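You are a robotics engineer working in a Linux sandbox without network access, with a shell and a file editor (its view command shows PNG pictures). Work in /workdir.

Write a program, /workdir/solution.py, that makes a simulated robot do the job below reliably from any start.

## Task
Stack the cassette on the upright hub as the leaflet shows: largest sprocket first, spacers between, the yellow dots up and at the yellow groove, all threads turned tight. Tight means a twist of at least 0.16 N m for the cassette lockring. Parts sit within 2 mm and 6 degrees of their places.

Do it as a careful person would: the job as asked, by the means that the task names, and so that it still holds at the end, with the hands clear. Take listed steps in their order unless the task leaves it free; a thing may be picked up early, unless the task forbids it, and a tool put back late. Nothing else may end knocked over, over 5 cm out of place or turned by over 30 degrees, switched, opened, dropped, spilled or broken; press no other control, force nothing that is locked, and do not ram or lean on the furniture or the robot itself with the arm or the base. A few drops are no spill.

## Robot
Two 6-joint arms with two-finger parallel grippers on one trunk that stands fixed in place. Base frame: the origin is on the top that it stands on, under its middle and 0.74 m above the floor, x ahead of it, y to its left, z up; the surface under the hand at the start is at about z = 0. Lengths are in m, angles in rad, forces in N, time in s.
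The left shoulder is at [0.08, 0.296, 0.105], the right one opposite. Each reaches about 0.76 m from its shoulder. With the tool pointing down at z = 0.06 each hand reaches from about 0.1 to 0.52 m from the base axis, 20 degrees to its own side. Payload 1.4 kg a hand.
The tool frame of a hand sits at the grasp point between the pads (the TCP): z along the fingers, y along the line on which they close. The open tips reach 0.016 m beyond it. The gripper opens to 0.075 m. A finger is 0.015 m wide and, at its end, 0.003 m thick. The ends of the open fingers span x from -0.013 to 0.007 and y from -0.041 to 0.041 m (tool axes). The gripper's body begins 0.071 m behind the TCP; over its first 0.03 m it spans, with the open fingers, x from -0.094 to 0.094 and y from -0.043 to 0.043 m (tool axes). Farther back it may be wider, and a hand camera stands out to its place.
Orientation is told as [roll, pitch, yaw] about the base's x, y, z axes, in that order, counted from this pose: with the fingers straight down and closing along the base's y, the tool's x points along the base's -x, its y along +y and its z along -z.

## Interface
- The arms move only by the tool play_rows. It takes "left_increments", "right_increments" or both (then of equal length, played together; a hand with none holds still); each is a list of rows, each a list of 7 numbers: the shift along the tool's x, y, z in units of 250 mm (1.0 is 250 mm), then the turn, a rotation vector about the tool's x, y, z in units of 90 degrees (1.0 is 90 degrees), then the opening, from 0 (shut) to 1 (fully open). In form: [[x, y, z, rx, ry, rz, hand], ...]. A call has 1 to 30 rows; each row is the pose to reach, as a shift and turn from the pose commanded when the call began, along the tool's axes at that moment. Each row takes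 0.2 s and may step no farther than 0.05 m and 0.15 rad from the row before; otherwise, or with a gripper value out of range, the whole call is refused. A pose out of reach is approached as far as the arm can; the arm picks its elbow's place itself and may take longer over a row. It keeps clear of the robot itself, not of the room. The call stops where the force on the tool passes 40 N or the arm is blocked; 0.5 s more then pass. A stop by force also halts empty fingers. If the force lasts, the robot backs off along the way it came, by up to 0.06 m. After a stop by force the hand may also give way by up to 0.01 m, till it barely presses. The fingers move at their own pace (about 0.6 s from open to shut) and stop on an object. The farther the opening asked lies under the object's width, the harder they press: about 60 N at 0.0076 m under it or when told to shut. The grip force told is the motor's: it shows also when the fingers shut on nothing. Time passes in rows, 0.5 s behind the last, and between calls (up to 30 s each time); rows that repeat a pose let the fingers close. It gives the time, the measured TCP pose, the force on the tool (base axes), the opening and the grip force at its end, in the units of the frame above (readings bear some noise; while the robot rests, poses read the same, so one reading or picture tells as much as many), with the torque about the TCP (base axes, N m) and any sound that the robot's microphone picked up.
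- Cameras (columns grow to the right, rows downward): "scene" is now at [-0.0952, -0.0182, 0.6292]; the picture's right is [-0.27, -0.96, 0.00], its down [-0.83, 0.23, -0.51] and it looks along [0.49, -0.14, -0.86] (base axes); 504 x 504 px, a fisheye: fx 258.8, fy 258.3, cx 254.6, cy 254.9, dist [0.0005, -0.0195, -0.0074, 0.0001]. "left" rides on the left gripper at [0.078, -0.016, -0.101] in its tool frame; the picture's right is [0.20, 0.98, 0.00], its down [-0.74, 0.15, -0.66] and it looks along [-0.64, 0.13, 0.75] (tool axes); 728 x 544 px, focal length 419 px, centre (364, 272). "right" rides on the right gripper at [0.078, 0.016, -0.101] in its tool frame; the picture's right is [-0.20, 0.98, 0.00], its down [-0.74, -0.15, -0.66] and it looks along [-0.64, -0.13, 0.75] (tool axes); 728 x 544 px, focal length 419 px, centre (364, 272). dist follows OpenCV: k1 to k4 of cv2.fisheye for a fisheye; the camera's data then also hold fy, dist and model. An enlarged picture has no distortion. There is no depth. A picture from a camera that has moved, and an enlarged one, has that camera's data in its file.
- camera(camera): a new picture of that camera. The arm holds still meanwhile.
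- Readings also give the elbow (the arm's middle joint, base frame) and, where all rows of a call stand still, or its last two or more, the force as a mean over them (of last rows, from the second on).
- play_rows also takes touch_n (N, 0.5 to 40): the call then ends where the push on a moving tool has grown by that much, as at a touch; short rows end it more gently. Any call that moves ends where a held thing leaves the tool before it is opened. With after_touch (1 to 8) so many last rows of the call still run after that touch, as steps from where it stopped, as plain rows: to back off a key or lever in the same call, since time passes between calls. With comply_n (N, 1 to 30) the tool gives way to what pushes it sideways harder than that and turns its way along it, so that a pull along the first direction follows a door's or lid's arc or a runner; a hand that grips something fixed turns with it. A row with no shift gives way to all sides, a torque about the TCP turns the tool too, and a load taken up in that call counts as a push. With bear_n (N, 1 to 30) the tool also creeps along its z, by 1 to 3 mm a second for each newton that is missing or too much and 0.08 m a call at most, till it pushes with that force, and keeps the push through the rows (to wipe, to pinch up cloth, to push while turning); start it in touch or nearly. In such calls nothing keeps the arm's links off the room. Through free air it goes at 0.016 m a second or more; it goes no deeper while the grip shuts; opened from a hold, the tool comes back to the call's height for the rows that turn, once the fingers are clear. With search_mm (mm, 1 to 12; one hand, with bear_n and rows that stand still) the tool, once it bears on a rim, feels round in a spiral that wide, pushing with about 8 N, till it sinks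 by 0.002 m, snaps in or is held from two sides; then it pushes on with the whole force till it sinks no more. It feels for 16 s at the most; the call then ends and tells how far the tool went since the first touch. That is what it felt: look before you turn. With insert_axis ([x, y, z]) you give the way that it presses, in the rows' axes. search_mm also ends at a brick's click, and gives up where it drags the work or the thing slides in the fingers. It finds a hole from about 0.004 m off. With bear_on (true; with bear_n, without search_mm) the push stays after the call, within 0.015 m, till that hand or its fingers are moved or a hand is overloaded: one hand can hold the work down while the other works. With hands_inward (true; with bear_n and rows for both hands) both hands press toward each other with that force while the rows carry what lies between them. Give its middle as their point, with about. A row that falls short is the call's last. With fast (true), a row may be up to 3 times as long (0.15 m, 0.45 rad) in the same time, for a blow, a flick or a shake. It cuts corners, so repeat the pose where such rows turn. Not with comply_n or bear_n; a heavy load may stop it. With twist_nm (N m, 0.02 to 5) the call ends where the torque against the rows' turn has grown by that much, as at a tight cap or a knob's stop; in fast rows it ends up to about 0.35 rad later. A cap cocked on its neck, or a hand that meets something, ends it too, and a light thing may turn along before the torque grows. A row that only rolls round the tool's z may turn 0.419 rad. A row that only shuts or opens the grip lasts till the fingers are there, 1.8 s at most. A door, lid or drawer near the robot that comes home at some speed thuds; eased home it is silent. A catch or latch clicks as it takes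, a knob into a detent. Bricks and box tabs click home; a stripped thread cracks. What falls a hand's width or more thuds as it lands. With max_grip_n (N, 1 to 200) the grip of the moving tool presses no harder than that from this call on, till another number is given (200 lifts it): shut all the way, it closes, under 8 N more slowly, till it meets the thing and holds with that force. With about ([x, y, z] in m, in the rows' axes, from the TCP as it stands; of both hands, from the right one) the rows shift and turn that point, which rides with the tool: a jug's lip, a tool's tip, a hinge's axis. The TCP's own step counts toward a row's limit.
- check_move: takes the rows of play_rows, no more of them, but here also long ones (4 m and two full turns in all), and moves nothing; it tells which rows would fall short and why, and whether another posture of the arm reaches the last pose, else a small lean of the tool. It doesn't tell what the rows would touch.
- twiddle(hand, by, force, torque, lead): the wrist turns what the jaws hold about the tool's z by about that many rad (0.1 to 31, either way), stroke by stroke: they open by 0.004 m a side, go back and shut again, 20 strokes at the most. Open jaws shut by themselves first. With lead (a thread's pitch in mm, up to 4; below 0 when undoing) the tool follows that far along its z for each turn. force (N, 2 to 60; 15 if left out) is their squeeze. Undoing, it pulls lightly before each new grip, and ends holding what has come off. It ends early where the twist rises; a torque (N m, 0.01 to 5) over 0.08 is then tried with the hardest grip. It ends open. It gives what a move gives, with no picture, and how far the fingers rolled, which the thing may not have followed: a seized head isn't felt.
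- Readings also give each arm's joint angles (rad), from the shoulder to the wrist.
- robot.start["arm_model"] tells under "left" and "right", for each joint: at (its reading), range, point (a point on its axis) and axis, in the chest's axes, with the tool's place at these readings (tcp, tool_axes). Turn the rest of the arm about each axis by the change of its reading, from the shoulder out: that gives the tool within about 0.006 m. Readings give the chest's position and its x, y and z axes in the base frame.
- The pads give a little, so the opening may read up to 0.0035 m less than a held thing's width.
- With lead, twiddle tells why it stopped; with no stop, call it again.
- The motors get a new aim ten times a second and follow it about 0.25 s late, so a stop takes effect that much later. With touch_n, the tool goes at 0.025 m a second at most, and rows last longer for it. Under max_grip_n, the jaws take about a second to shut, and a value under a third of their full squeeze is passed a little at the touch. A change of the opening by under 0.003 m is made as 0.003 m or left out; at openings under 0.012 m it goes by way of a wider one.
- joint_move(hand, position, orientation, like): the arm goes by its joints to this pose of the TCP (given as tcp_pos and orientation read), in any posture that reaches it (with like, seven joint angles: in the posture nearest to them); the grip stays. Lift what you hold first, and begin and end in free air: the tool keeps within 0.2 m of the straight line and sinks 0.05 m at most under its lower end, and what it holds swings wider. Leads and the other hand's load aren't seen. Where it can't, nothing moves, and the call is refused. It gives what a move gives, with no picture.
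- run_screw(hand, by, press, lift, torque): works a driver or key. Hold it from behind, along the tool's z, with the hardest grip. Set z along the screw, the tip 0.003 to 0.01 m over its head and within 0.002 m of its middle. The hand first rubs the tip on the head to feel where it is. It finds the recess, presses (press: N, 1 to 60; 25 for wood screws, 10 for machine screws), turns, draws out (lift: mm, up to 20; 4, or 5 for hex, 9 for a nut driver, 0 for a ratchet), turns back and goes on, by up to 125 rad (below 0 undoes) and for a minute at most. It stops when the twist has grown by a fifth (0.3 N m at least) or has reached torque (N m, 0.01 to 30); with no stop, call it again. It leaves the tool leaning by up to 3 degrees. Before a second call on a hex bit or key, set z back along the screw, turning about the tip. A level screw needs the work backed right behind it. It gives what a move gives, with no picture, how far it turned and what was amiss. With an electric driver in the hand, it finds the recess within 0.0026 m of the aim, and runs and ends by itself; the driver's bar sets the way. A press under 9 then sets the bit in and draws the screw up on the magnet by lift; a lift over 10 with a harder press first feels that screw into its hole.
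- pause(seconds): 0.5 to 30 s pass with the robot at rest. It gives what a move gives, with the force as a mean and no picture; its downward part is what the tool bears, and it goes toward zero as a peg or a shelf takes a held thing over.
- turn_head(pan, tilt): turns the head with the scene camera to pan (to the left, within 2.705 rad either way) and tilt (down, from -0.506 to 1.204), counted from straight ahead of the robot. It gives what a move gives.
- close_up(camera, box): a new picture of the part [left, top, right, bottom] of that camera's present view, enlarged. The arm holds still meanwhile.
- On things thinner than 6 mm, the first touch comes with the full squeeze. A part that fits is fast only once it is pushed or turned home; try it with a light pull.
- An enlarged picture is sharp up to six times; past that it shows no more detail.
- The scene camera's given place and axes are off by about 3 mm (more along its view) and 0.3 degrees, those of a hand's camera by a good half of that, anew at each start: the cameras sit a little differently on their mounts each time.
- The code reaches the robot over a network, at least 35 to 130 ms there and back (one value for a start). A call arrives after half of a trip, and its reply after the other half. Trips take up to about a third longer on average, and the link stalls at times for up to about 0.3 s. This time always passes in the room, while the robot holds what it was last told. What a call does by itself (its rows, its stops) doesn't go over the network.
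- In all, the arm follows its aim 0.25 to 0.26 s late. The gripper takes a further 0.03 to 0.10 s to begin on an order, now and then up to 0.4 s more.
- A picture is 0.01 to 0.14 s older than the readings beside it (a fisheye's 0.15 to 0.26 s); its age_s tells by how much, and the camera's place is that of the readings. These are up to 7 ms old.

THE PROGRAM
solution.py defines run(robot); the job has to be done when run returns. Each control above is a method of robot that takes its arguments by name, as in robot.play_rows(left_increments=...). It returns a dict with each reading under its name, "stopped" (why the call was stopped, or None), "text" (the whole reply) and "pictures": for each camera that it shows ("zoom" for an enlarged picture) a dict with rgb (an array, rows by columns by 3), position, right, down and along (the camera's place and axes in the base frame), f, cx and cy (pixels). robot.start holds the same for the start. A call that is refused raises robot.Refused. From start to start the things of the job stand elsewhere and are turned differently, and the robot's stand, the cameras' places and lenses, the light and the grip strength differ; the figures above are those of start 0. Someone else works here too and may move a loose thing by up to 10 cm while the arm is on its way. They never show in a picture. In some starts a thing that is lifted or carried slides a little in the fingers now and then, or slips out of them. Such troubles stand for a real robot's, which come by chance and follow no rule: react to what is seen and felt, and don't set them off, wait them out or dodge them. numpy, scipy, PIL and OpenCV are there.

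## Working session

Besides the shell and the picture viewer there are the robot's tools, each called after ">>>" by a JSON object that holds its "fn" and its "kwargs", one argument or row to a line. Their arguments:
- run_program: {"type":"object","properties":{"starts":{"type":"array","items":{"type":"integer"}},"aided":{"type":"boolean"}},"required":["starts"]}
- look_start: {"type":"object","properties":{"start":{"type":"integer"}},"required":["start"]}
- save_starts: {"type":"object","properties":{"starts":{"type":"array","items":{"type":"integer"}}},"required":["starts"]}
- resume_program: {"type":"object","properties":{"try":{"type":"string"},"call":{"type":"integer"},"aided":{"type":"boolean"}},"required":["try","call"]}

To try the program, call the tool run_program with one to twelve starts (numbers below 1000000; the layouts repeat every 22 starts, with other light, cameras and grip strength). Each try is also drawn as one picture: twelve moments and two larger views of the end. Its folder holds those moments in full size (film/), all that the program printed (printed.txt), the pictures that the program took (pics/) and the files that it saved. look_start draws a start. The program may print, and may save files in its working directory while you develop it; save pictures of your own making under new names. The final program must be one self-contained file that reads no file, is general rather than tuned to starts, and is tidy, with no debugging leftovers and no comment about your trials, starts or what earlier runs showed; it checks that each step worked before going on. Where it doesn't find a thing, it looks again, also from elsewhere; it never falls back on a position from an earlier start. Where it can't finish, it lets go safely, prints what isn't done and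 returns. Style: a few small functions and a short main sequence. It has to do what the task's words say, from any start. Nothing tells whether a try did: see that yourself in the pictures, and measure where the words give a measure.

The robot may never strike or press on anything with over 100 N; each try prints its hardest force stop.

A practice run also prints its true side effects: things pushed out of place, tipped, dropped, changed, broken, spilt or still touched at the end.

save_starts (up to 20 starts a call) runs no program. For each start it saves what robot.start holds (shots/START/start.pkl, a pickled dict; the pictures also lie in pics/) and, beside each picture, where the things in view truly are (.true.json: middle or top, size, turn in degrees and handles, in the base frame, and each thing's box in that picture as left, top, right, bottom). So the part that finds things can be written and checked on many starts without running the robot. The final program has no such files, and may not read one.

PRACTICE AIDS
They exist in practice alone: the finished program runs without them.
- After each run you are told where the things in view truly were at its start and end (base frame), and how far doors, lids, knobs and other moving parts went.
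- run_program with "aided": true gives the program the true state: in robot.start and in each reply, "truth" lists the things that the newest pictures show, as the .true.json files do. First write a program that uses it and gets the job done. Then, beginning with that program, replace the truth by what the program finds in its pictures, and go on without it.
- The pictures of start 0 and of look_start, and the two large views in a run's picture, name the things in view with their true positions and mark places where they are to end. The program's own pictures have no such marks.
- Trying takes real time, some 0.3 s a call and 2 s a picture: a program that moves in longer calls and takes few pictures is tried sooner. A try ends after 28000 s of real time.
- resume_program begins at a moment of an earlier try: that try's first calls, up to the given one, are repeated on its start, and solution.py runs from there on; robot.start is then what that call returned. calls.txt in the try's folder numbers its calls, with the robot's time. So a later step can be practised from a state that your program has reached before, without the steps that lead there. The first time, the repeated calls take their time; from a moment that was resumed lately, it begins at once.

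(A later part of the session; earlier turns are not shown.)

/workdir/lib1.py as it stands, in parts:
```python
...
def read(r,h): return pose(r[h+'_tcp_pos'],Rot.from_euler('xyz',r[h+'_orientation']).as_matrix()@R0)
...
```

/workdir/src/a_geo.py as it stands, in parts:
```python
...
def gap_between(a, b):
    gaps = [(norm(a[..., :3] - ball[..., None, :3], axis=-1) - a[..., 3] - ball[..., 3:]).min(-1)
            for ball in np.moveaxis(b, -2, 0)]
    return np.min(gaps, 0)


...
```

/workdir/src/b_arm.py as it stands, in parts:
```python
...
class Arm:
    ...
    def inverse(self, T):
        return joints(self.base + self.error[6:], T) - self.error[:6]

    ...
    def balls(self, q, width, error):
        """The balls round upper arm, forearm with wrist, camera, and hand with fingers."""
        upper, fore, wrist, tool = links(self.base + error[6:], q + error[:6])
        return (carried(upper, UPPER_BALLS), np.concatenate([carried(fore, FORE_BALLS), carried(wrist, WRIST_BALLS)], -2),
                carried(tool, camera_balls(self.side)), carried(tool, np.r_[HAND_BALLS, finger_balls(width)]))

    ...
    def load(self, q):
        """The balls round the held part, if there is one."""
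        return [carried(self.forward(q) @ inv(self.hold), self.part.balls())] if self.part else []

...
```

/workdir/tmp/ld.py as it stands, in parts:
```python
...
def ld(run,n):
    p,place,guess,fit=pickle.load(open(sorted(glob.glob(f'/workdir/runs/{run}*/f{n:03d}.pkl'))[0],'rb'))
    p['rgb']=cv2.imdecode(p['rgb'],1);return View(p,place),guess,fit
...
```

```bash
cd /workdir && for r in runs/076_start41* runs/080_start5*; do python3 - $r <<'E'
import sys,re
r=sys.argv[1];L=open(r+'/log.txt').read().split('\n')
rows=[(int(m[1]),int(m[2]),int(m[3]),l) for l in L if (m:=re.match(r'\[(\d+) (\d+)s (\d+)r\]',l))]
ck={l.split('CHECKPOINT ')[1].split()[0]:(n,t,rr) for n,t,rr,l in rows if 'CHECKPOINT' in l}
st=[(n,t,rr,l) for n,t,rr,l in rows if ' stroke ' in l]
prev={l:rows[i-1][2] for i,(n,t,rr,l) in enumerate(rows)}
if '19' in ck: print(r[-12:],'ck14',ck['14'][2],'ck19',ck['19'],'end',rows[-1][:3],'strokes',[(rr-prev[l]) for n,t,rr,l in st][-9:],''.join('T' if 'True' in l else 'f' for *_,l in st))
E
done
```

```text
076_start411 ck14 1245 ck19 (708, 1443, 1736) end (911, 1783, 3374) strokes [11, 101, 139, 129, 144, 176, 187, 0, 0] ffffffffffffTT
076_start412 ck14 1431 ck19 (799, 1561, 1760) end (991, 1879, 2761) strokes [8, 9, 7, 9, 13, 165, 128, 0, 0] ffffffffffffTT
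076_start413 ck14 1279 ck19 (677, 1392, 1861) end (902, 1762, 3921) strokes [9, 13, 157, 144, 180, 183, 210, 0, 0] ffffffffffffffTT
076_start414 ck14 1275 ck19 (727, 1474, 1816) end (944, 1846, 3094) strokes [8, 8, 110, 9, 118, 154, 154, 0, 0] ffffffffffffffTT
076_start415 ck14 1172 ck19 (630, 1269, 1704) end (828, 1600, 2403) strokes [9, 10, 10, 12, 9, 9, 206, 0, 0] ffffffffffffTT
076_start416 ck14 1215 ck19 (680, 1377, 1670) end (915, 1747, 2750) strokes [7, 8, 104, 53, 82, 96, 95, 0, 0] ffffffffffffffTT
076_start417 ck14 1140 ck19 (672, 1312, 1713) end (876, 1651, 2231) strokes [7, 9, 10, 7, 9, 10, 8, 0, 0] fffffffffffffTT
076_start418 ck14 1130 ck19 (627, 1313, 1710) end (876, 1710, 2887) strokes [5, 6, 24, 5, 123, 105, 114, 0, 0] ffffffffffffffffffTT
076_start419 ck14 1266 ck19 (693, 1375, 1929) end (883, 1699, 3987) strokes [10, 71, 162, 128, 223, 224, 250, 0, 0] ffffffffffffTT
080_start500 ck14 2253 ck19 (717, 1416, 2873) end (932, 1775, 6696) strokes [13, 266, 391, 580, 393, 317, 225, 0, 0] fffffffffffffTT
080_start501 ck14 2004 ck19 (711, 1388, 3308) end (960, 1779, 5620) strokes [19, 18, 18, 21, 19, 19, 20, 0, 0] fffffffffffffTT
080_start502 ck14 2018 ck19 (724, 1376, 3259) end (922, 1712, 6802) strokes [17, 353, 408, 391, 319, 227, 218, 0, 0] ffffffffffffffTT
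080_start503 ck14 1713 ck19 (628, 1239, 3019) end (814, 1557, 6197) strokes [17, 19, 112, 448, 210, 504, 430, 0, 0] ffffffffffffTT
080_start504 ck14 1960 ck19 (680, 1427, 3355) end (919, 1822, 6282) strokes [289, 19, 114, 417, 20, 205, 284, 0, 0] ffffffffffffffTT
080_start505 ck14 1946 ck19 (680, 1346, 2738) end (876, 1663, 6314) strokes [18, 17, 15, 16, 17, 16, 214, 18, 492] ffffffffff
080_start506 ck14 1927 ck19 (671, 1313, 2513) end (963, 1764, 5443) strokes [12, 13, 10, 132, 13, 292, 14, 0, 0] fffffffffffffffffTT
080_start507 ck14 2208 ck19 (726, 1385, 2917) end (972, 1773, 6392) strokes [17, 17, 18, 18, 19, 19, 545, 0, 0] fffffffffffTT
080_start508 ck14 1862 ck19 (635, 1318, 3018) end (873, 1706, 6055) strokes [15, 14, 62, 206, 390, 355, 279, 0, 0] ffffffffffffffffTT
080_start509 ck14 1829 ck19 (637, 1310, 3392) end (881, 1705, 7024) strokes [21, 22, 61, 168, 25, 277, 236, 0, 0] ffffffffffTT
080_start510 ck14 2312 ck19 (759, 1482, 2953) end (962, 1830, 5565) strokes [17, 15, 18, 125, 245, 441, 401, 0, 0] ffffffffffffffTT
080_start511 ck14 1765 ck19 (648, 1266, 2624) end (895, 1659, 6641) strokes [19, 14, 16, 284, 18, 401, 241, 0, 0] fffffffffffTT
```

```bash
cd /workdir && cat > tmp/strokes.py <<'E'
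import sys,re
for r in sys.argv[1:]:
    L=open(r+'/log.txt').read().split('\n')
    rows=[(int(m[1]),int(m[2]),int(m[3]),l) for l in L if (m:=re.match(r'\[(\d+) (\d+)s (\d+)r\]',l))]
    o=[];z=ring=None;rr0=0
    for i,(n,t,rr,l) in enumerate(rows):
        if 'spot_flat share' in l: ring=float(re.findall(r'\[([^\]]*)\]',l)[-1].split()[2])
        if ' grip_edges ' in l and 'P [' in l: z=float(re.findall(r'\[([^\]]*)\]',l)[1].split()[2]);rr0=rr
        if (' stroke ' in l or 'held up at the lock' in l) and ring and ring>150:
            zz=re.findall(r'\[([^\]]*)\]',l)[1].split()[2] if ' stroke ' in l else 'REF'
            o.append(f"{ring-160:.1f}/{z-ring:.1f}/{zz}:{rr-rr0}{'T' if 'True' in l else ''}")
    print(r[-3:],' '.join(o[-10:]))
E
python3 tmp/strokes.py runs/076_start41* runs/080_start5*
```

```text
410 
411 7.6/12.3/5.3:9 7.7/13.3/5.5:11 6.8/12.7/4.3:101 6.7/12.5/4.5:139 6.3/12.9/3.7:129 5.9/13.2/3.7:144 5.8/13.0/3.6:176 5.3/13.8/3.:187 5.2/14.0/3.2:47T 4.8/14.1/2.9:15T
412 7.9/13.6/5.5:10 7.5/13.2/4.7:8 7.3/13.8/4.6:9 6.9/13.2/4.1:7 6.7/13.9/4.:9 6.3/13.6/3.6:13 5.7/13.7/3.1:165 5.9/13.3/3.3:128 5.3/14.2/2.8:188T 5.0/14.5/3.:24T
413 8.1/12.6/5.8:7 7.7/13.4/5.5:9 7.5/13.0/4.9:13 7.6/12.6/4.9:157 7.3/12.4/5.1:144 6.6/13.0/4.4:180 6.1/13.8/3.8:183 6.5/13.5/4.:210 5.8/14.1/4.:148T 6.0/14.0/3.6:26T
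414 7.2/13.5/4.8:7 7.4/13.5/5.:8 6.8/14.0/4.:8 6.5/12.8/4.1:110 6.2/13.8/3.5:9 5.9/13.2/3.4:118 5.2/13.4/3.1:154 5.2/13.8/2.7:154 4.8/14.2/2.8:106T 4.9/14.2/2.9:20T
415 7.2/14.0/5.1:8 7.1/14.0/4.8:9 6.5/13.7/3.9:10 6.5/14.2/4.:10 6.4/14.3/3.6:12 5.6/14.8/3.1:9 5.6/14.8/3.2:9 4.7/15.0/2.3:206 4.6/14.7/2.4:21T 4.8/14.8/2.7:17T
416 7.7/13.4/5.4:6 7.5/12.5/5.6:7 7.1/12.6/5.1:8 6.7/12.5/4.8:104 6.8/12.9/4.7:53 6.3/13.3/4.:82 6.0/13.3/4.1:96 5.6/13.6/3.9:95 5.8/13.5/3.8:87T 5.4/13.7/3.1:17T
417 7.8/13.8/5.7:8 7.8/13.9/5.5:7 7.5/15.0/5.1:9 7.1/14.3/5.2:10 6.8/14.0/4.5:7 6.5/14.7/4.1:9 6.4/13.9/4.2:10 5.7/14.7/3.6:8 5.6/14.0/3.7:110T 5.6/14.2/3.5:20T
418 7.2/12.9/4.6:5 7.4/13.7/5.4:5 6.9/14.3/4.3:6 6.3/13.3/3.9:24 6.5/13.9/4.1:5 6.0/13.5/3.4:123 5.8/13.8/2.9:105 5.2/14.0/3.:114 5.7/13.9/3.5:94T 5.4/14.0/3.3:21T
419 7.6/13.4/4.9:9 7.1/13.5/4.5:10 6.7/12.7/3.9:71 6.4/12.5/3.8:162 6.3/13.0/3.6:128 5.8/12.9/3.1:223 5.3/13.5/2.6:224 5.0/14.0/2.:250 4.4/14.1/2.5:38T 4.5/14.0/2.7:22T
500 6.2/13.4/3.4:17 6.3/13.1/3.5:13 5.8/13.1/3.1:266 5.7/13.2/2.9:391 5.4/13.4/2.6:580 5.2/13.5/2.6:393 4.9/13.8/2.2:317 4.4/14.0/1.8:225 3.6/15.1/1.6:71T 3.9/14.8/1.9:26T
501 9.0/12.9/6.5:19 8.6/13.7/6.4:18 8.5/13.2/6.3:18 8.4/13.1/6.1:21 7.8/13.7/5.2:19 7.5/14.3/5.4:19 7.7/14.2/5.1:20 6.8/13.7/REF:522 7.3/13.4/5.3:216T 6.5/13.8/4.3:47T
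502 7.4/13.2/5.:16 7.1/12.8/4.6:17 6.8/12.6/4.3:353 6.8/12.7/4.7:408 6.3/12.9/3.8:391 5.7/13.5/3.2:319 5.7/13.7/3.:227 5.3/13.9/2.6:218 5.3/13.9/3.7:164T 5.1/14.1/3.4:28T
503 7.7/13.8/5.6:15 7.3/14.4/4.9:17 7.1/13.2/4.6:19 6.7/13.5/4.2:112 6.4/13.2/3.8:448 6.2/13.6/3.8:210 5.7/13.9/3.1:504 5.1/14.3/2.8:430 4.8/14.7/2.7:62T 5.0/14.6/3.:28T
504 7.5/13.1/5.5:16 7.0/12.7/4.7:289 7.1/13.8/4.6:19 6.7/13.8/4.2:114 6.5/13.7/4.1:417 6.3/14.0/4.2:20 6.0/14.0/3.7:205 5.5/14.4/3.5:284 5.2/14.7/3.2:153T 5.0/15.2/3.:22T
505 8.5/14.1/5.7:18 8.0/13.4/5.5:17 7.7/13.0/5.:15 7.4/13.6/4.7:16 7.2/13.6/4.9:17 7.0/13.0/4.4:16 6.6/13.3/3.9:214 6.7/14.4/4.4:18 6.0/13.1/4.1:492 5.8/13.5/REF:531
506 8.4/13.4/6.2:12 7.4/13.1/5.4:13 7.7/13.8/5.5:10 7.0/13.3/4.9:132 7.3/13.7/5.3:13 6.8/13.1/4.7:292 6.9/13.8/4.8:14 6.2/13.7/REF:562 6.5/13.6/4.5:33T 5.9/13.7/4.1:47T
507 6.9/13.6/4.4:17 6.6/14.6/3.4:17 6.6/14.3/4.2:18 6.2/13.9/3.1:18 5.8/14.3/3.4:19 5.4/14.2/2.8:19 5.0/13.7/2.4:545 4.8/13.9/REF:510 4.8/14.0/2.7:29T 4.6/14.9/2.6:1T
508 7.2/13.4/4.4:15 6.9/13.7/4.3:15 6.9/13.4/4.3:14 6.4/13.9/3.8:62 6.4/13.8/3.7:206 5.9/13.9/3.2:390 5.7/14.2/2.9:355 5.1/14.7/2.5:279 5.3/14.2/3.5:137T 5.2/14.7/3.1:43T
509 7.8/13.4/5.4:21 7.6/13.6/5.2:22 7.2/12.8/5.:61 6.9/13.0/4.7:168 6.7/13.3/4.4:25 6.0/13.6/REF:509 5.5/14.2/2.9:277 5.2/14.3/2.8:236 4.8/14.7/2.8:88T 5.0/14.6/2.9:28T
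510 8.0/13.0/5.4:15 7.7/12.8/5.2:17 7.7/13.2/4.9:15 7.3/13.7/4.6:18 6.9/13.6/4.1:125 6.7/13.3/3.6:245 6.5/13.3/4.:441 6.2/13.6/3.5:401 5.9/14.0/3.8:220T 5.9/14.1/3.9:28T
511 7.5/12.6/4.9:19 7.1/13.2/4.3:14 7.0/13.6/4.:16 6.6/12.8/3.8:284 6.5/13.4/3.6:18 6.3/12.9/3.7:401 5.9/13.4/REF:552 5.2/13.7/2.7:241 4.6/14.6/3.2:125T 4.9/14.6/2.7:23T
```

```bash
cd /workdir; grep -c "watchers'" runs/07[56]_*/log.txt | tr '\n' ' ' | sed 's/runs.//g; s/.log.txt//g'; echo; grep -n -B8 -A32 "held thing left" runs/080_start501/log.txt | cut -c1-170 | grep -v wiggle
```

```text
075_start400:0 075_start401:0 075_start402:0 075_start403:0 075_start404:0 075_start405:0 075_start406:1 075_start407:0 075_start408:0 075_start409:0 076_start410:0 076_start411:0 076_start412:3 076_start413:0 076_start414:0 076_start415:0 076_start416:0 076_start417:0 076_start418:0 076_start419:0 
301-[525 1069s 1992r] let_go right P [307.9  16.  188.8] lag [-0.6  0.7 -1. ] [ 0.1 -0.2  0.1] F [-1.0, -1.7, -3.0] w 49.1 0.0
302-[528 1078s 2004r] f086 is_seated share 1.0 off [-1.3 -0.3 -1.9] [-0.6  0.1 -0. ] at [310.9  19.3 149. ]
303-[528 1078s 2004r] STACKED spacer 7 [ 0.  -0.2 -0.2] [-0.6  0.1 -0. ]
304-[528 1078s 2004r] CHECKPOINT 14 call 528
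305-[528 1078s 2004r] plan the 14 tooth sprocket right lean 40 head -116 turn 0 0.1
306-[531 1086s 2016r] f087 spot_flat share 0.67 off [-0.7 -5.4  1.7] [-0.3  0.  -0.3] at [283.8 -95.2  25.2]
307-[531 1086s 2016r] f088 spot_flat share 0.6 off [-0.1 -0.1 -0. ] [-0.  -0.1 -0. ] at [283.9 -95.1  25.2]
308-[539 1094s 2030r] grip_edges right P [ 278.4 -105.8   37.7] lag [-0. -0.  0.] [-0. -0.  0.] F [-0.3, -1.6, 3.2] w 58.9 49.3
309:[540 1095s 2033r]   !! play_rows stopped in row 2 (right hand): the held thing left the tool; the commanded pose is now the measured one []
310-[563 1103s 2097r] f089 best_sighting share 0.46 off [-3.2 -0.2  1. ] [ 3.6 -3.7  0. ] at [374.7 -10.5  16.1]
311-[563 1103s 2098r] f090 best_sighting share 0.77 off [-4.9  2.8  3.6] [-3.2  4.5 -3.1] at [ 306.9 -121.6   15.1]
312-[563 1103s 2098r] f091 best_sighting share 0.41 off [-0.9 -0.2 -2.8] [10.5  1.  -1. ] at [395.8  89.2  10.6]
313-[563 1103s 2098r] f092 best_sighting share 0.45 off [-2.7 -1.3 -0.4] [ 1.2 -4.8  1.1] at [388.7 -28.3  21.8]
314-[563 1103s 2099r] f093 best_sighting share 0.41 off [ 2.1 -0.6  2.2] [ 5.3 12.8 -1.2] at [389.8 -29.1  25.2]
315-[563 1103s 2099r] f094 best_sighting share 0.44 off [-0.8  0.1  3.9] [ -2.1 -14.9   1.5] at [347.6 -10.5  23.9]
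316-[563 1103s 2099r] loose [ 301.8 -120.3   22.9] [ 22.3  -9.7 134.1]
317-[563 1103s 2099r] plan the 14 tooth sprocket right lean 25 head -167 turn 0 0.1
318-[566 1118s 2111r] f095 spot_flat share 0.62 off [-0.2  0.9 -1.5] [ 0.7 -0.2 -0. ] at [ 301.  -120.7   21.4]
319-[566 1118s 2111r] f096 spot_flat share 0.61 off [-0.1 -0.  -0. ] [ 0.  -0.1 -0. ] at [ 301.1 -120.8   21.4]
320-[572 1125s 2125r] grip_edges right P [ 308.5 -125.2   32.4] lag [ 0. -0.  0.] [ 0. -0. -0.] F [-0.2, -0.4, 0.4] w 58.9 50.9
321-[575 1130s 2136r] f097 line_up share 0.64 off [-0.3  0.5  0.5] [ 0.  -0.2 -0.5] at [310.5  18.5 187.8]
322-[575 1130s 2137r] f098 find_hub_again share 0.52 off [-0.8  1.7  1.6] [ 0.1 -1.   0.3] at [310.3  17.3 163.6]
326-[582 1143s 2162r] slip_on -> -8.6 depth -8.6
327-[585 1146s 2180r] let_go right P [315.   18.1 188.8] lag [-0.4 -0.2 -0.4] [ 0.1 -0.2  0.1] F [-1.4, -1.9, -1.2] w 69.0 0.1
328-[588 1154s 2192r] f099 is_seated share 0.63 off [-2.3  0.  -3.5] [ 0.  0. -0.] at [311.9  18.9 149.4]
329-[588 1154s 2192r] STACKED the 14 tooth sprocket [-0.   0.3 -0.7] [ 0.  0. -0.]
330-[588 1154s 2192r] CHECKPOINT 15 call 588
331-[588 1154s 2192r] plan spacer 8 right lean 30 head 30 turn -160 0.5
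332-[590 1162s 2202r] f100 spot_flat share 0.98 off [-2.5 -3.9 -1.8] [-0.4  0.2 -0. ] at [ 442.4 -296.3   25.6]
333-[595 1167s 2214r] grip_edges right P [ 438.9 -298.4   38.3] lag [0. 0. 0.] [ 0.  0. -0.] F [0.8, 0.4, 0.9] w 39.3 50.4
334-[598 1173s 2226r] f101 line_up share 0.9 off [-1.2 -0.6  1. ] [-1.4 -0.2  0. ] at [310.4  19.8 188.2]
335-[598 1173s 2227r] f102 find_hub_again share 0.61 off [-1.9  0.4  1.4] [0.1 0.6 0.3] at [311.5  18.5 163.4]
336-[604 1180s 2240r] rim 1.4
339-[610 1189s 2294r] slip_on -> -4.1 depth -5.8
340-[613 1192s 2335r] let_go right P [308.5  14.5 190.9] lag [-0.2 -1.7  0. ] [ 0.4 -0.2  0.1] F [-1.8, -2.2, -1.9] w 49.3 0.0
341-[616 1201s 2347r] f103 is_seated share 0.97 off [-1.5 -0.3 -2.3] [-0.6 -0.2 -0. ] at [311.1  19.3 152.6]
```

```bash
cd /workdir && grep -h -B1 "32 tooth sprocket \[" runs/080_start5*/log.txt runs/076_start41*/log.txt | grep "is_seated" | cut -c1-130; cat tmp/ld.py; cat tmp/m.py
```

```text
[142 317s 484r] f024 is_seated share 0.39 off [0.1 0.5 3.8] [ 0.3  6.5 -1.1] at [ 257.2 -431.2  133. ]
[190 414s 636r] f038 is_seated share 0.68 off [-2.2  3.2 -3.6] [-0.1  0.3  0.2] at [ 259.5 -433.9  125.5]
[162 343s 540r] f028 is_seated share 0.46 off [-0.6 -0.2  0.1] [-0.3  3.7  0.6] at [310.2  19.1 129.2]
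[173 364s 584r] f030 is_seated share 0.57 off [-0.8  0.5 -1.5] [ 0.4  0.3 -0. ] at [ 309.7 -187.5  127.7]
[156 330s 497r] f028 is_seated share 0.55 off [ 1.2 -0.   0.6] [ 0.   1.2 -0.4] at [313.4 -87.  129.8]
[152 358s 541r] f026 is_seated share 0.46 off [0.1 0.1 0.7] [-1.8  3.9  0.6] at [308.7  18.7 129.8]
[154 338s 506r] f028 is_seated share 0.47 off [-4.6  0.7 -4.4] [-1.7  3.2  0.6] at [311.1 -88.8 124.8]
[138 298s 462r] f024 is_seated share 0.46 off [-3.1 -0.4 -2.8] [ 1.2  3.3 -0.3] at [309.1  61.3 126.3]
[155 354s 514r] f028 is_seated share 0.56 off [-4.7  2.  -5.9] [0.  0.3 0.8] at [ 311.9 -186.8  123.3]
[152 352s 516r] f028 is_seated share 0.47 off [-3.7 -0.3 -2.2] [-0.3  2.6  0. ] at [311.7   7.7 127. ]
[146 316s 491r] f026 is_seated share 0.61 off [-1.5 -0.2 -2.5] [-0.6 -0.2 -0.2] at [256.6 -32.8 126.7]
[250 528s 792r] f043 is_seated share 0.57 off [ 3.3 -1.3  3.5] [ 0.3  1.  -0.5] at [ 309.7 -184.   132.6]
[150 327s 487r] f028 is_seated share 0.54 off [-1.5  0.4 -2.1] [ 0.5  1.  -0.1] at [314.5 -92.9 127. ]
[153 340s 403r] f028 is_seated share 0.55 off [-3.   0.3 -3.6] [0.1 0.7 0.4] at [317.7 -79.9 125.5]
[149 330s 365r] f028 is_seated share 0.44 off [1.1 0.1 2.1] [-0.5  4.8 -0.6] at [260.3 -39.3 131.3]
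[137 300s 322r] f024 is_seated share 0.33 off [ 0.9 -1.5  0.2] [-2.2  1.3 -0.3] at [ 258.8 -435.8  129.4]
[159 317s 356r] f044 is_seated share 0.32 off [ 0.9 -1.6 -0.7] [-1.2  0.6 -0.4] at [ 258.8 -435.7  128.5]
[193 360s 413r] f064 is_seated share 0.7 off [ 2.3 -2.7  2.8] [0.1 0.5 0.1] at [ 257.4 -434.6  131.9]
[157 346s 405r] f028 is_seated share 0.58 off [-3.6 -0.3 -4.6] [-0.  -0.1  0.8] at [312.2  17.4 124.5]
[173 381s 445r] f030 is_seated share 0.56 off [ 1.8 -0.4  1.1] [ 0.3  0.7 -0.1] at [ 311.5 -185.7  130.3]
[156 344s 399r] f028 is_seated share 0.55 off [-1.1  0.4 -1.8] [ 0.1  1.3 -0.8] at [316.7 -87.2 127.4]
[150 338s 387r] f026 is_seated share 0.58 off [2.5 0.2 2.5] [0.2 0.1 0.4] at [310.8  12.5 131.7]
[154 329s 355r] f028 is_seated share 0.49 off [-3.2  0.4 -3.4] [-0.7  1.9  0.3] at [309.9 -85.2 125.7]
[141 323s 357r] f024 is_seated share 0.6 off [-4.  -0.8 -4.9] [ 0.2  0.1 -0.8] at [308.4  61.3 124.2]
[155 350s 382r] f028 is_seated share 0.58 off [-1.4  0.9 -2.1] [0.1 0.8 0.5] at [ 313.3 -185.9  127.1]
import sys; sys.path.insert(0,'/workdir')
import pickle,glob,cv2,numpy as np
from main import *
import dev
View.fit=dev._fit;View.find=dev._find
from dev import overlay,mm
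def ld(run,n):
    p,place,guess,fit=pickle.load(open(sorted(glob.glob(f'/workdir/runs/{run}*/f{n:03d}.pkl'))[0],'rb'))
    p['rgb']=cv2.imdecode(p['rgb'],1);return View(p,place),guess,fit
def rect(v,T,half=0.08,n=700,z=0):
    s=np.linspace(-half,half,n);g=np.stack(np.meshgrid(-s,-s,z,indexing='ij'),-1)[:,:,0]
    px=v.pixels(apply(T,g)).astype(np.float32)
    return cv2.remap(v.picture['rgb'][...,::-1].copy(),px[...,0],px[...,1],cv2.INTER_CUBIC)
"""montage: python3 tmp/m.py cols width run:fit ... or paths"""
import sys,glob,cv2,numpy as np
cols,w=int(sys.argv[1]),int(sys.argv[2]);ims=[]
for a in sys.argv[3:]:
    if ':' in a:
        r,n=a.split(':');a=(sorted(glob.glob(f'/workdir/runs/{r}*/pics/{n[1:]}_*.png')) if n[0]=='p' else sorted(glob.glob(f'/workdir/runs/{r}*/f{int(n):03d}_*.jpg')))[0]
    im=cv2.imread(a);h=w*3//4;s=min(w/im.shape[1],h/im.shape[0]);im=cv2.resize(im,None,fx=s,fy=s,interpolation=cv2.INTER_AREA)
    c=np.zeros((h,w,3),np.uint8);c[:im.shape[0],:im.shape[1]]=im[:h,:w];cv2.putText(c,a.split('_start')[-1][:26],(3,14),0,.5,(0,255,255),1);ims.append(c)
while len(ims)%cols: ims.append(0*ims[0])
cv2.imwrite('/workdir/tmp/a.png',np.vstack([np.hstack(ims[i:i+cols]) for i in range(0,len(ims),cols)]))
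```

```bash
cd /workdir && cat > tmp/v32.py <<'E'
from ld import *
ims=[]
for run,n in (('080_start500',24),('080_start500',38),('080_start501',28),('080_start508',28),('080_start502',30),('080_start509',26)):
    v,g,f=ld(run,n);im=v.picture['rgb'][...,::-1];h,w=im.shape[:2]
    ims.append(cv2.resize(im[int(.08*h):int(.92*h),int(.08*w):int(.92*w)],(600,600)))
cv2.imwrite('/workdir/tmp/a.png',np.vstack([np.hstack(ims[:3]),np.hstack(ims[3:])]))
E
python3 tmp/v32.py; sed -n '/CHECKPOINT 2 /,/CHECKPOINT 3 /p' runs/080_start500/log.txt | cut -c1-170 | grep -v best_sight
```

```text
[102 226s 342r] CHECKPOINT 2 call 102
[102 226s 342r] plan 32 right from -10 tip 80 side 1 turn 0 rolled 0.0 0.4
[105 235s 353r] f019 <genexpr> share 0.76 off [-1.1 -1.6  1.1] [-0.   1.6 -2. ] at [ 332.8 -170.6   72.9]
[105 235s 354r] f020 <genexpr> share 0.76 off [-1.1 -1.6  1.1] [-0.   1.6 -2. ] at [ 332.8 -170.6   72.9]
[105 235s 354r] plan 32 right from -10 tip 80 side 1 turn 0 rolled -2.0 0.5
[110 245s 366r] pinch right P [ 323.7 -129.1   96.3] lag [-0.3  0.1 -0.1] [-0. -0.  0.] F [-0.6, -0.2, 1.1] w 0.7 50.2
[111 246s 368r] pinch_racked right P [ 321.1 -129.    96.7] lag [0.2 0.6 0.3] [ 0.1  0.3 -0. ] F [1.0, -0.2, 0.7] w 0.7 49.6
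[116 250s 377r] lift_from_slot right P [ 320.6 -129.9  117.2] lag [-0.4  0.3 -4.3] [-0.2  0.2 -0.3] F [0.1, 0.2, -1.5] w 0.7 49.5
[122 271s 410r] f021 find_hub_again share 0.61 off [ 1.8 -2.4 -3.2] [ 0.4 -0.3 -1. ] at [ 255.4 -428.3  158.8]
[124 273s 414r] f022 seen_pinch share 0.37 off [-1.3  4.9 -1.7] [ 0.2  1.5 -0.5] at [ 258.5 -436.3  180.9]
[125 273s 417r] f023 seen_pinch share 0.66 off [-1.   3.8 -0.5] [ 0.7  1.3 -1.3] at [ 258.2 -435.2  182.2]
[125 273s 417r] grip change [-0.9  3.4 -0.2] [ 0.7  1.3 -1.3]
[130 282s 428r]   wiggle 1 part [ 0.5 -1.6 -0.6] [-0.4  0.2  0.5] aim [ 0.1 -0.  -2.2] [-0.2  0.2  0.2] F [-0.3, 1.6, 1.7] w 0.7
[131 285s 432r]   wiggle 1 part [-0.5  0.5 -0.9] [-0.3  0.6  0.3] aim [-0.5  1.6 -3.8] [-0.2  0.2  0.2] F [-0.5, 2.3, 2.7] w 0.7
[132 289s 438r]   wiggle 2 part [ 0.3 -0.5 -6. ] [-0.4  0.1  0. ] aim [ 0.   1.  -4.1] [-0.2  0.2  0.2] F [-0.8, -0.2, -1.6] w 0.7
[133 292s 442r]   wiggle 1 part [  0.6  -0.4 -12.5] [-0.3  0.3  0.2] aim [  0.    1.  -11.2] [-0.2  0.2  0.2] F [-2.0, 1.4, -0.2] w 0.7
[134 294s 449r]   wiggle 1 part [  1.   -0.4 -19.2] [-0.2  0.2  0.4] aim [ -0.    1.  -17.7] [-0.2  0.2  0.2] F [-1.3, 2.2, 0.4] w 0.7
[135 297s 455r]   wiggle 1 part [  1.    0.  -22.5] [0.3 0.4 0.5] aim [ -0.    1.  -24.4] [-0.2  0.2  0.2] F [-3.3, 0.3, 2.0] w 0.7
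[136 300s 461r]   wiggle 1 part [  1.4   0.7 -23. ] [0.3 0.6 0.5] aim [ -0.    1.  -27.7] [-0.2  0.2  0.2] F [-1.9, 0.7, 4.6] w 0.7
[136 300s 461r] slip_on -> -23.0 depth -27.8
[138 303s 467r] leave_pinched right P [ 244.4 -514.1  143.1] lag [-0.7  0.9 -0.2] [ 0.1 -0.3  0. ] F [-0.9, 2.9, 0.6] w 11.6 0.0
[142 317s 484r] f024 is_seated share 0.39 off [0.1 0.5 3.8] [ 0.3  6.5 -1.1] at [ 257.2 -431.2  133. ]
[142 317s 484r]   ?? UNSEATED the 32 tooth sprocket [0.3 0.2 4.1] [ 0.3  6.5 -1.1]
[174 372s 584r] loose None
[176 382s 597r] f037 find_hub_again share 0.29 off [-0.5 -0.1 -1.4] [-0.1  2.1 -1.3] at [ 257.7 -430.6  160.6]
[181 390s 604r]   wiggle 1 part [ 0.4  1.  -3. ] [-0.1 -0.2  0.1] aim [-0.1  0.9 -2.4] [-0.   0.   0.2] F [0.5, 0.0, 0.8] w 38.0
[182 393s 606r]   wiggle 1 part [ 0.4  0.5 -8.8] [-0.   0.1 -0. ] aim [ 0.2  0.9 -8.5] [-0.   0.   0.2] F [0.9, -0.6, 0.8] w 38.0
[183 396s 608r]   wiggle 1 part [ -0.1   0.7 -15.1] [0. 0. 0.] aim [  0.4   0.9 -14.2] [-0.   0.   0.2] F [0.7, 0.8, 0.6] w 38.0
[184 398s 610r]   wiggle 1 part [  0.3   0.8 -20.9] [-0.1 -0.1  0.1] aim [  0.6   0.9 -20.5] [-0.   0.   0.2] F [1.0, 0.4, 0.9] w 38.0
[185 401s 613r]   wiggle 1 part [  0.3   0.6 -26.9] [-0.1  0.2  0.2] aim [  0.8   0.9 -26.3] [-0.   0.   0.2] F [0.7, 0.0, 0.2] w 38.0
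[186 404s 617r]   wiggle 1 part [ -0.5   1.3 -29.7] [ 0.4  0.4 -0. ] aim [  1.    0.9 -32.3] [-0.   0.   0.2] F [0.7, -0.6, 2.5] w 38.0
[187 406s 624r]   wiggle 1 part [ -0.5   1.6 -29.7] [0.5 0.9 0.1] aim [  1.1   0.9 -35.1] [-0.   0.   0.2] F [1.6, 1.2, 3.6] w 38.0
[187 406s 624r] slip_on -> -29.7 depth -32.8
[190 414s 636r] f038 is_seated share 0.68 off [-2.2  3.2 -3.6] [-0.1  0.3  0.2] at [ 259.5 -433.9  125.5]
[190 414s 636r] STACKED the 32 tooth sprocket [ 0.3  0.3 -0. ] [-0.1  0.3  0.2]
[190 414s 636r] CHECKPOINT 3 call 190
```

View /workdir/tmp/a.png

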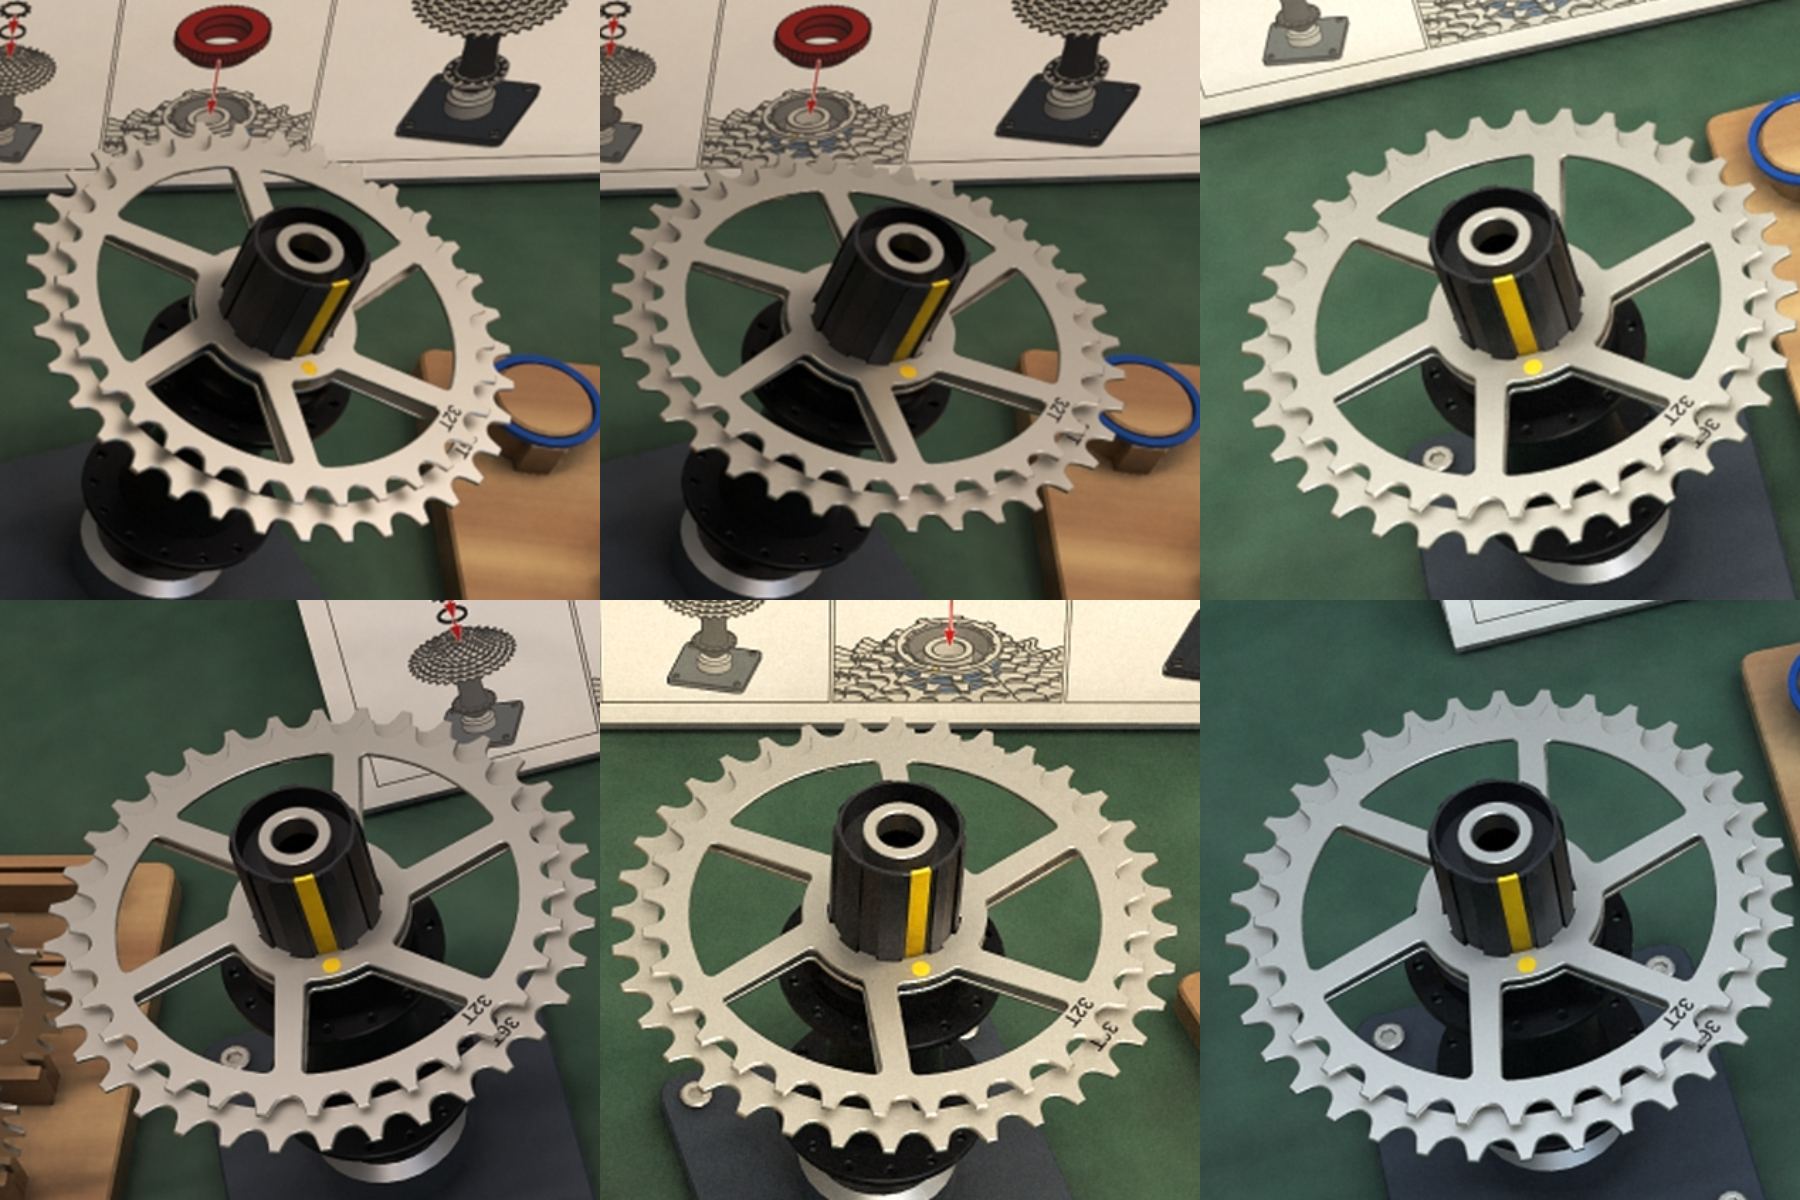

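```bash
cd /workdir && cat > tmp/t476.py <<'E'
from ck import *
b=ck('079_start476');l,r=b.arms
names=['upper','fore','cam','hand']
for e in (1,0):
    B=[a.balls(a.inverse(a.tool),max(a.width,a.opening),e*a.error) for a in b.arms]
    print(e,sorted([(round(float(gap_between(x,y))*1000),n,m) for x,n in zip(B[0],names) for y,m in zip(B[1],names)])[:4])
    ld=[a.load(a.inverse(a.tool)) for a in b.arms];print([round(float(gap_between(np.concatenate(B[1-i]),x))*1000) for i in (0,1) for x in ld[i]])
print([(a.hand,a.part and a.part.name,(a.error[6:]*1000).round(),np.degrees(a.error[:6]).round(1),a.inverse(a.tool).round(2)) for a in b.arms])
E
cd tmp && python3 t476.py
```

```text
1 [(30, 'hand', 'fore'), (91, 'hand', 'hand'), (94, 'cam', 'fore'), (133, 'cam', 'hand')]
[223]
0 [(1, 'hand', 'fore'), (65, 'hand', 'hand'), (105, 'cam', 'fore'), (131, 'cam', 'hand')]
[190]
[('left', None, array([-31.,   6.,   2.]), array([-0.5,  0.2, -0.2, -6.8, -0.5,  0.5]), array([-1.11, -0.33,  2.47, -0.55, -0.38,  0.32])), ('right', 'the 36 tooth sprocket', array([-11.,  -3.,  -0.]), array([-0.2,  0.2, -0. , -1.3,  0.4,  2.6]), array([ 0.95, -0.43,  2.93, -0.28, -1.09, -1.48]))]
```

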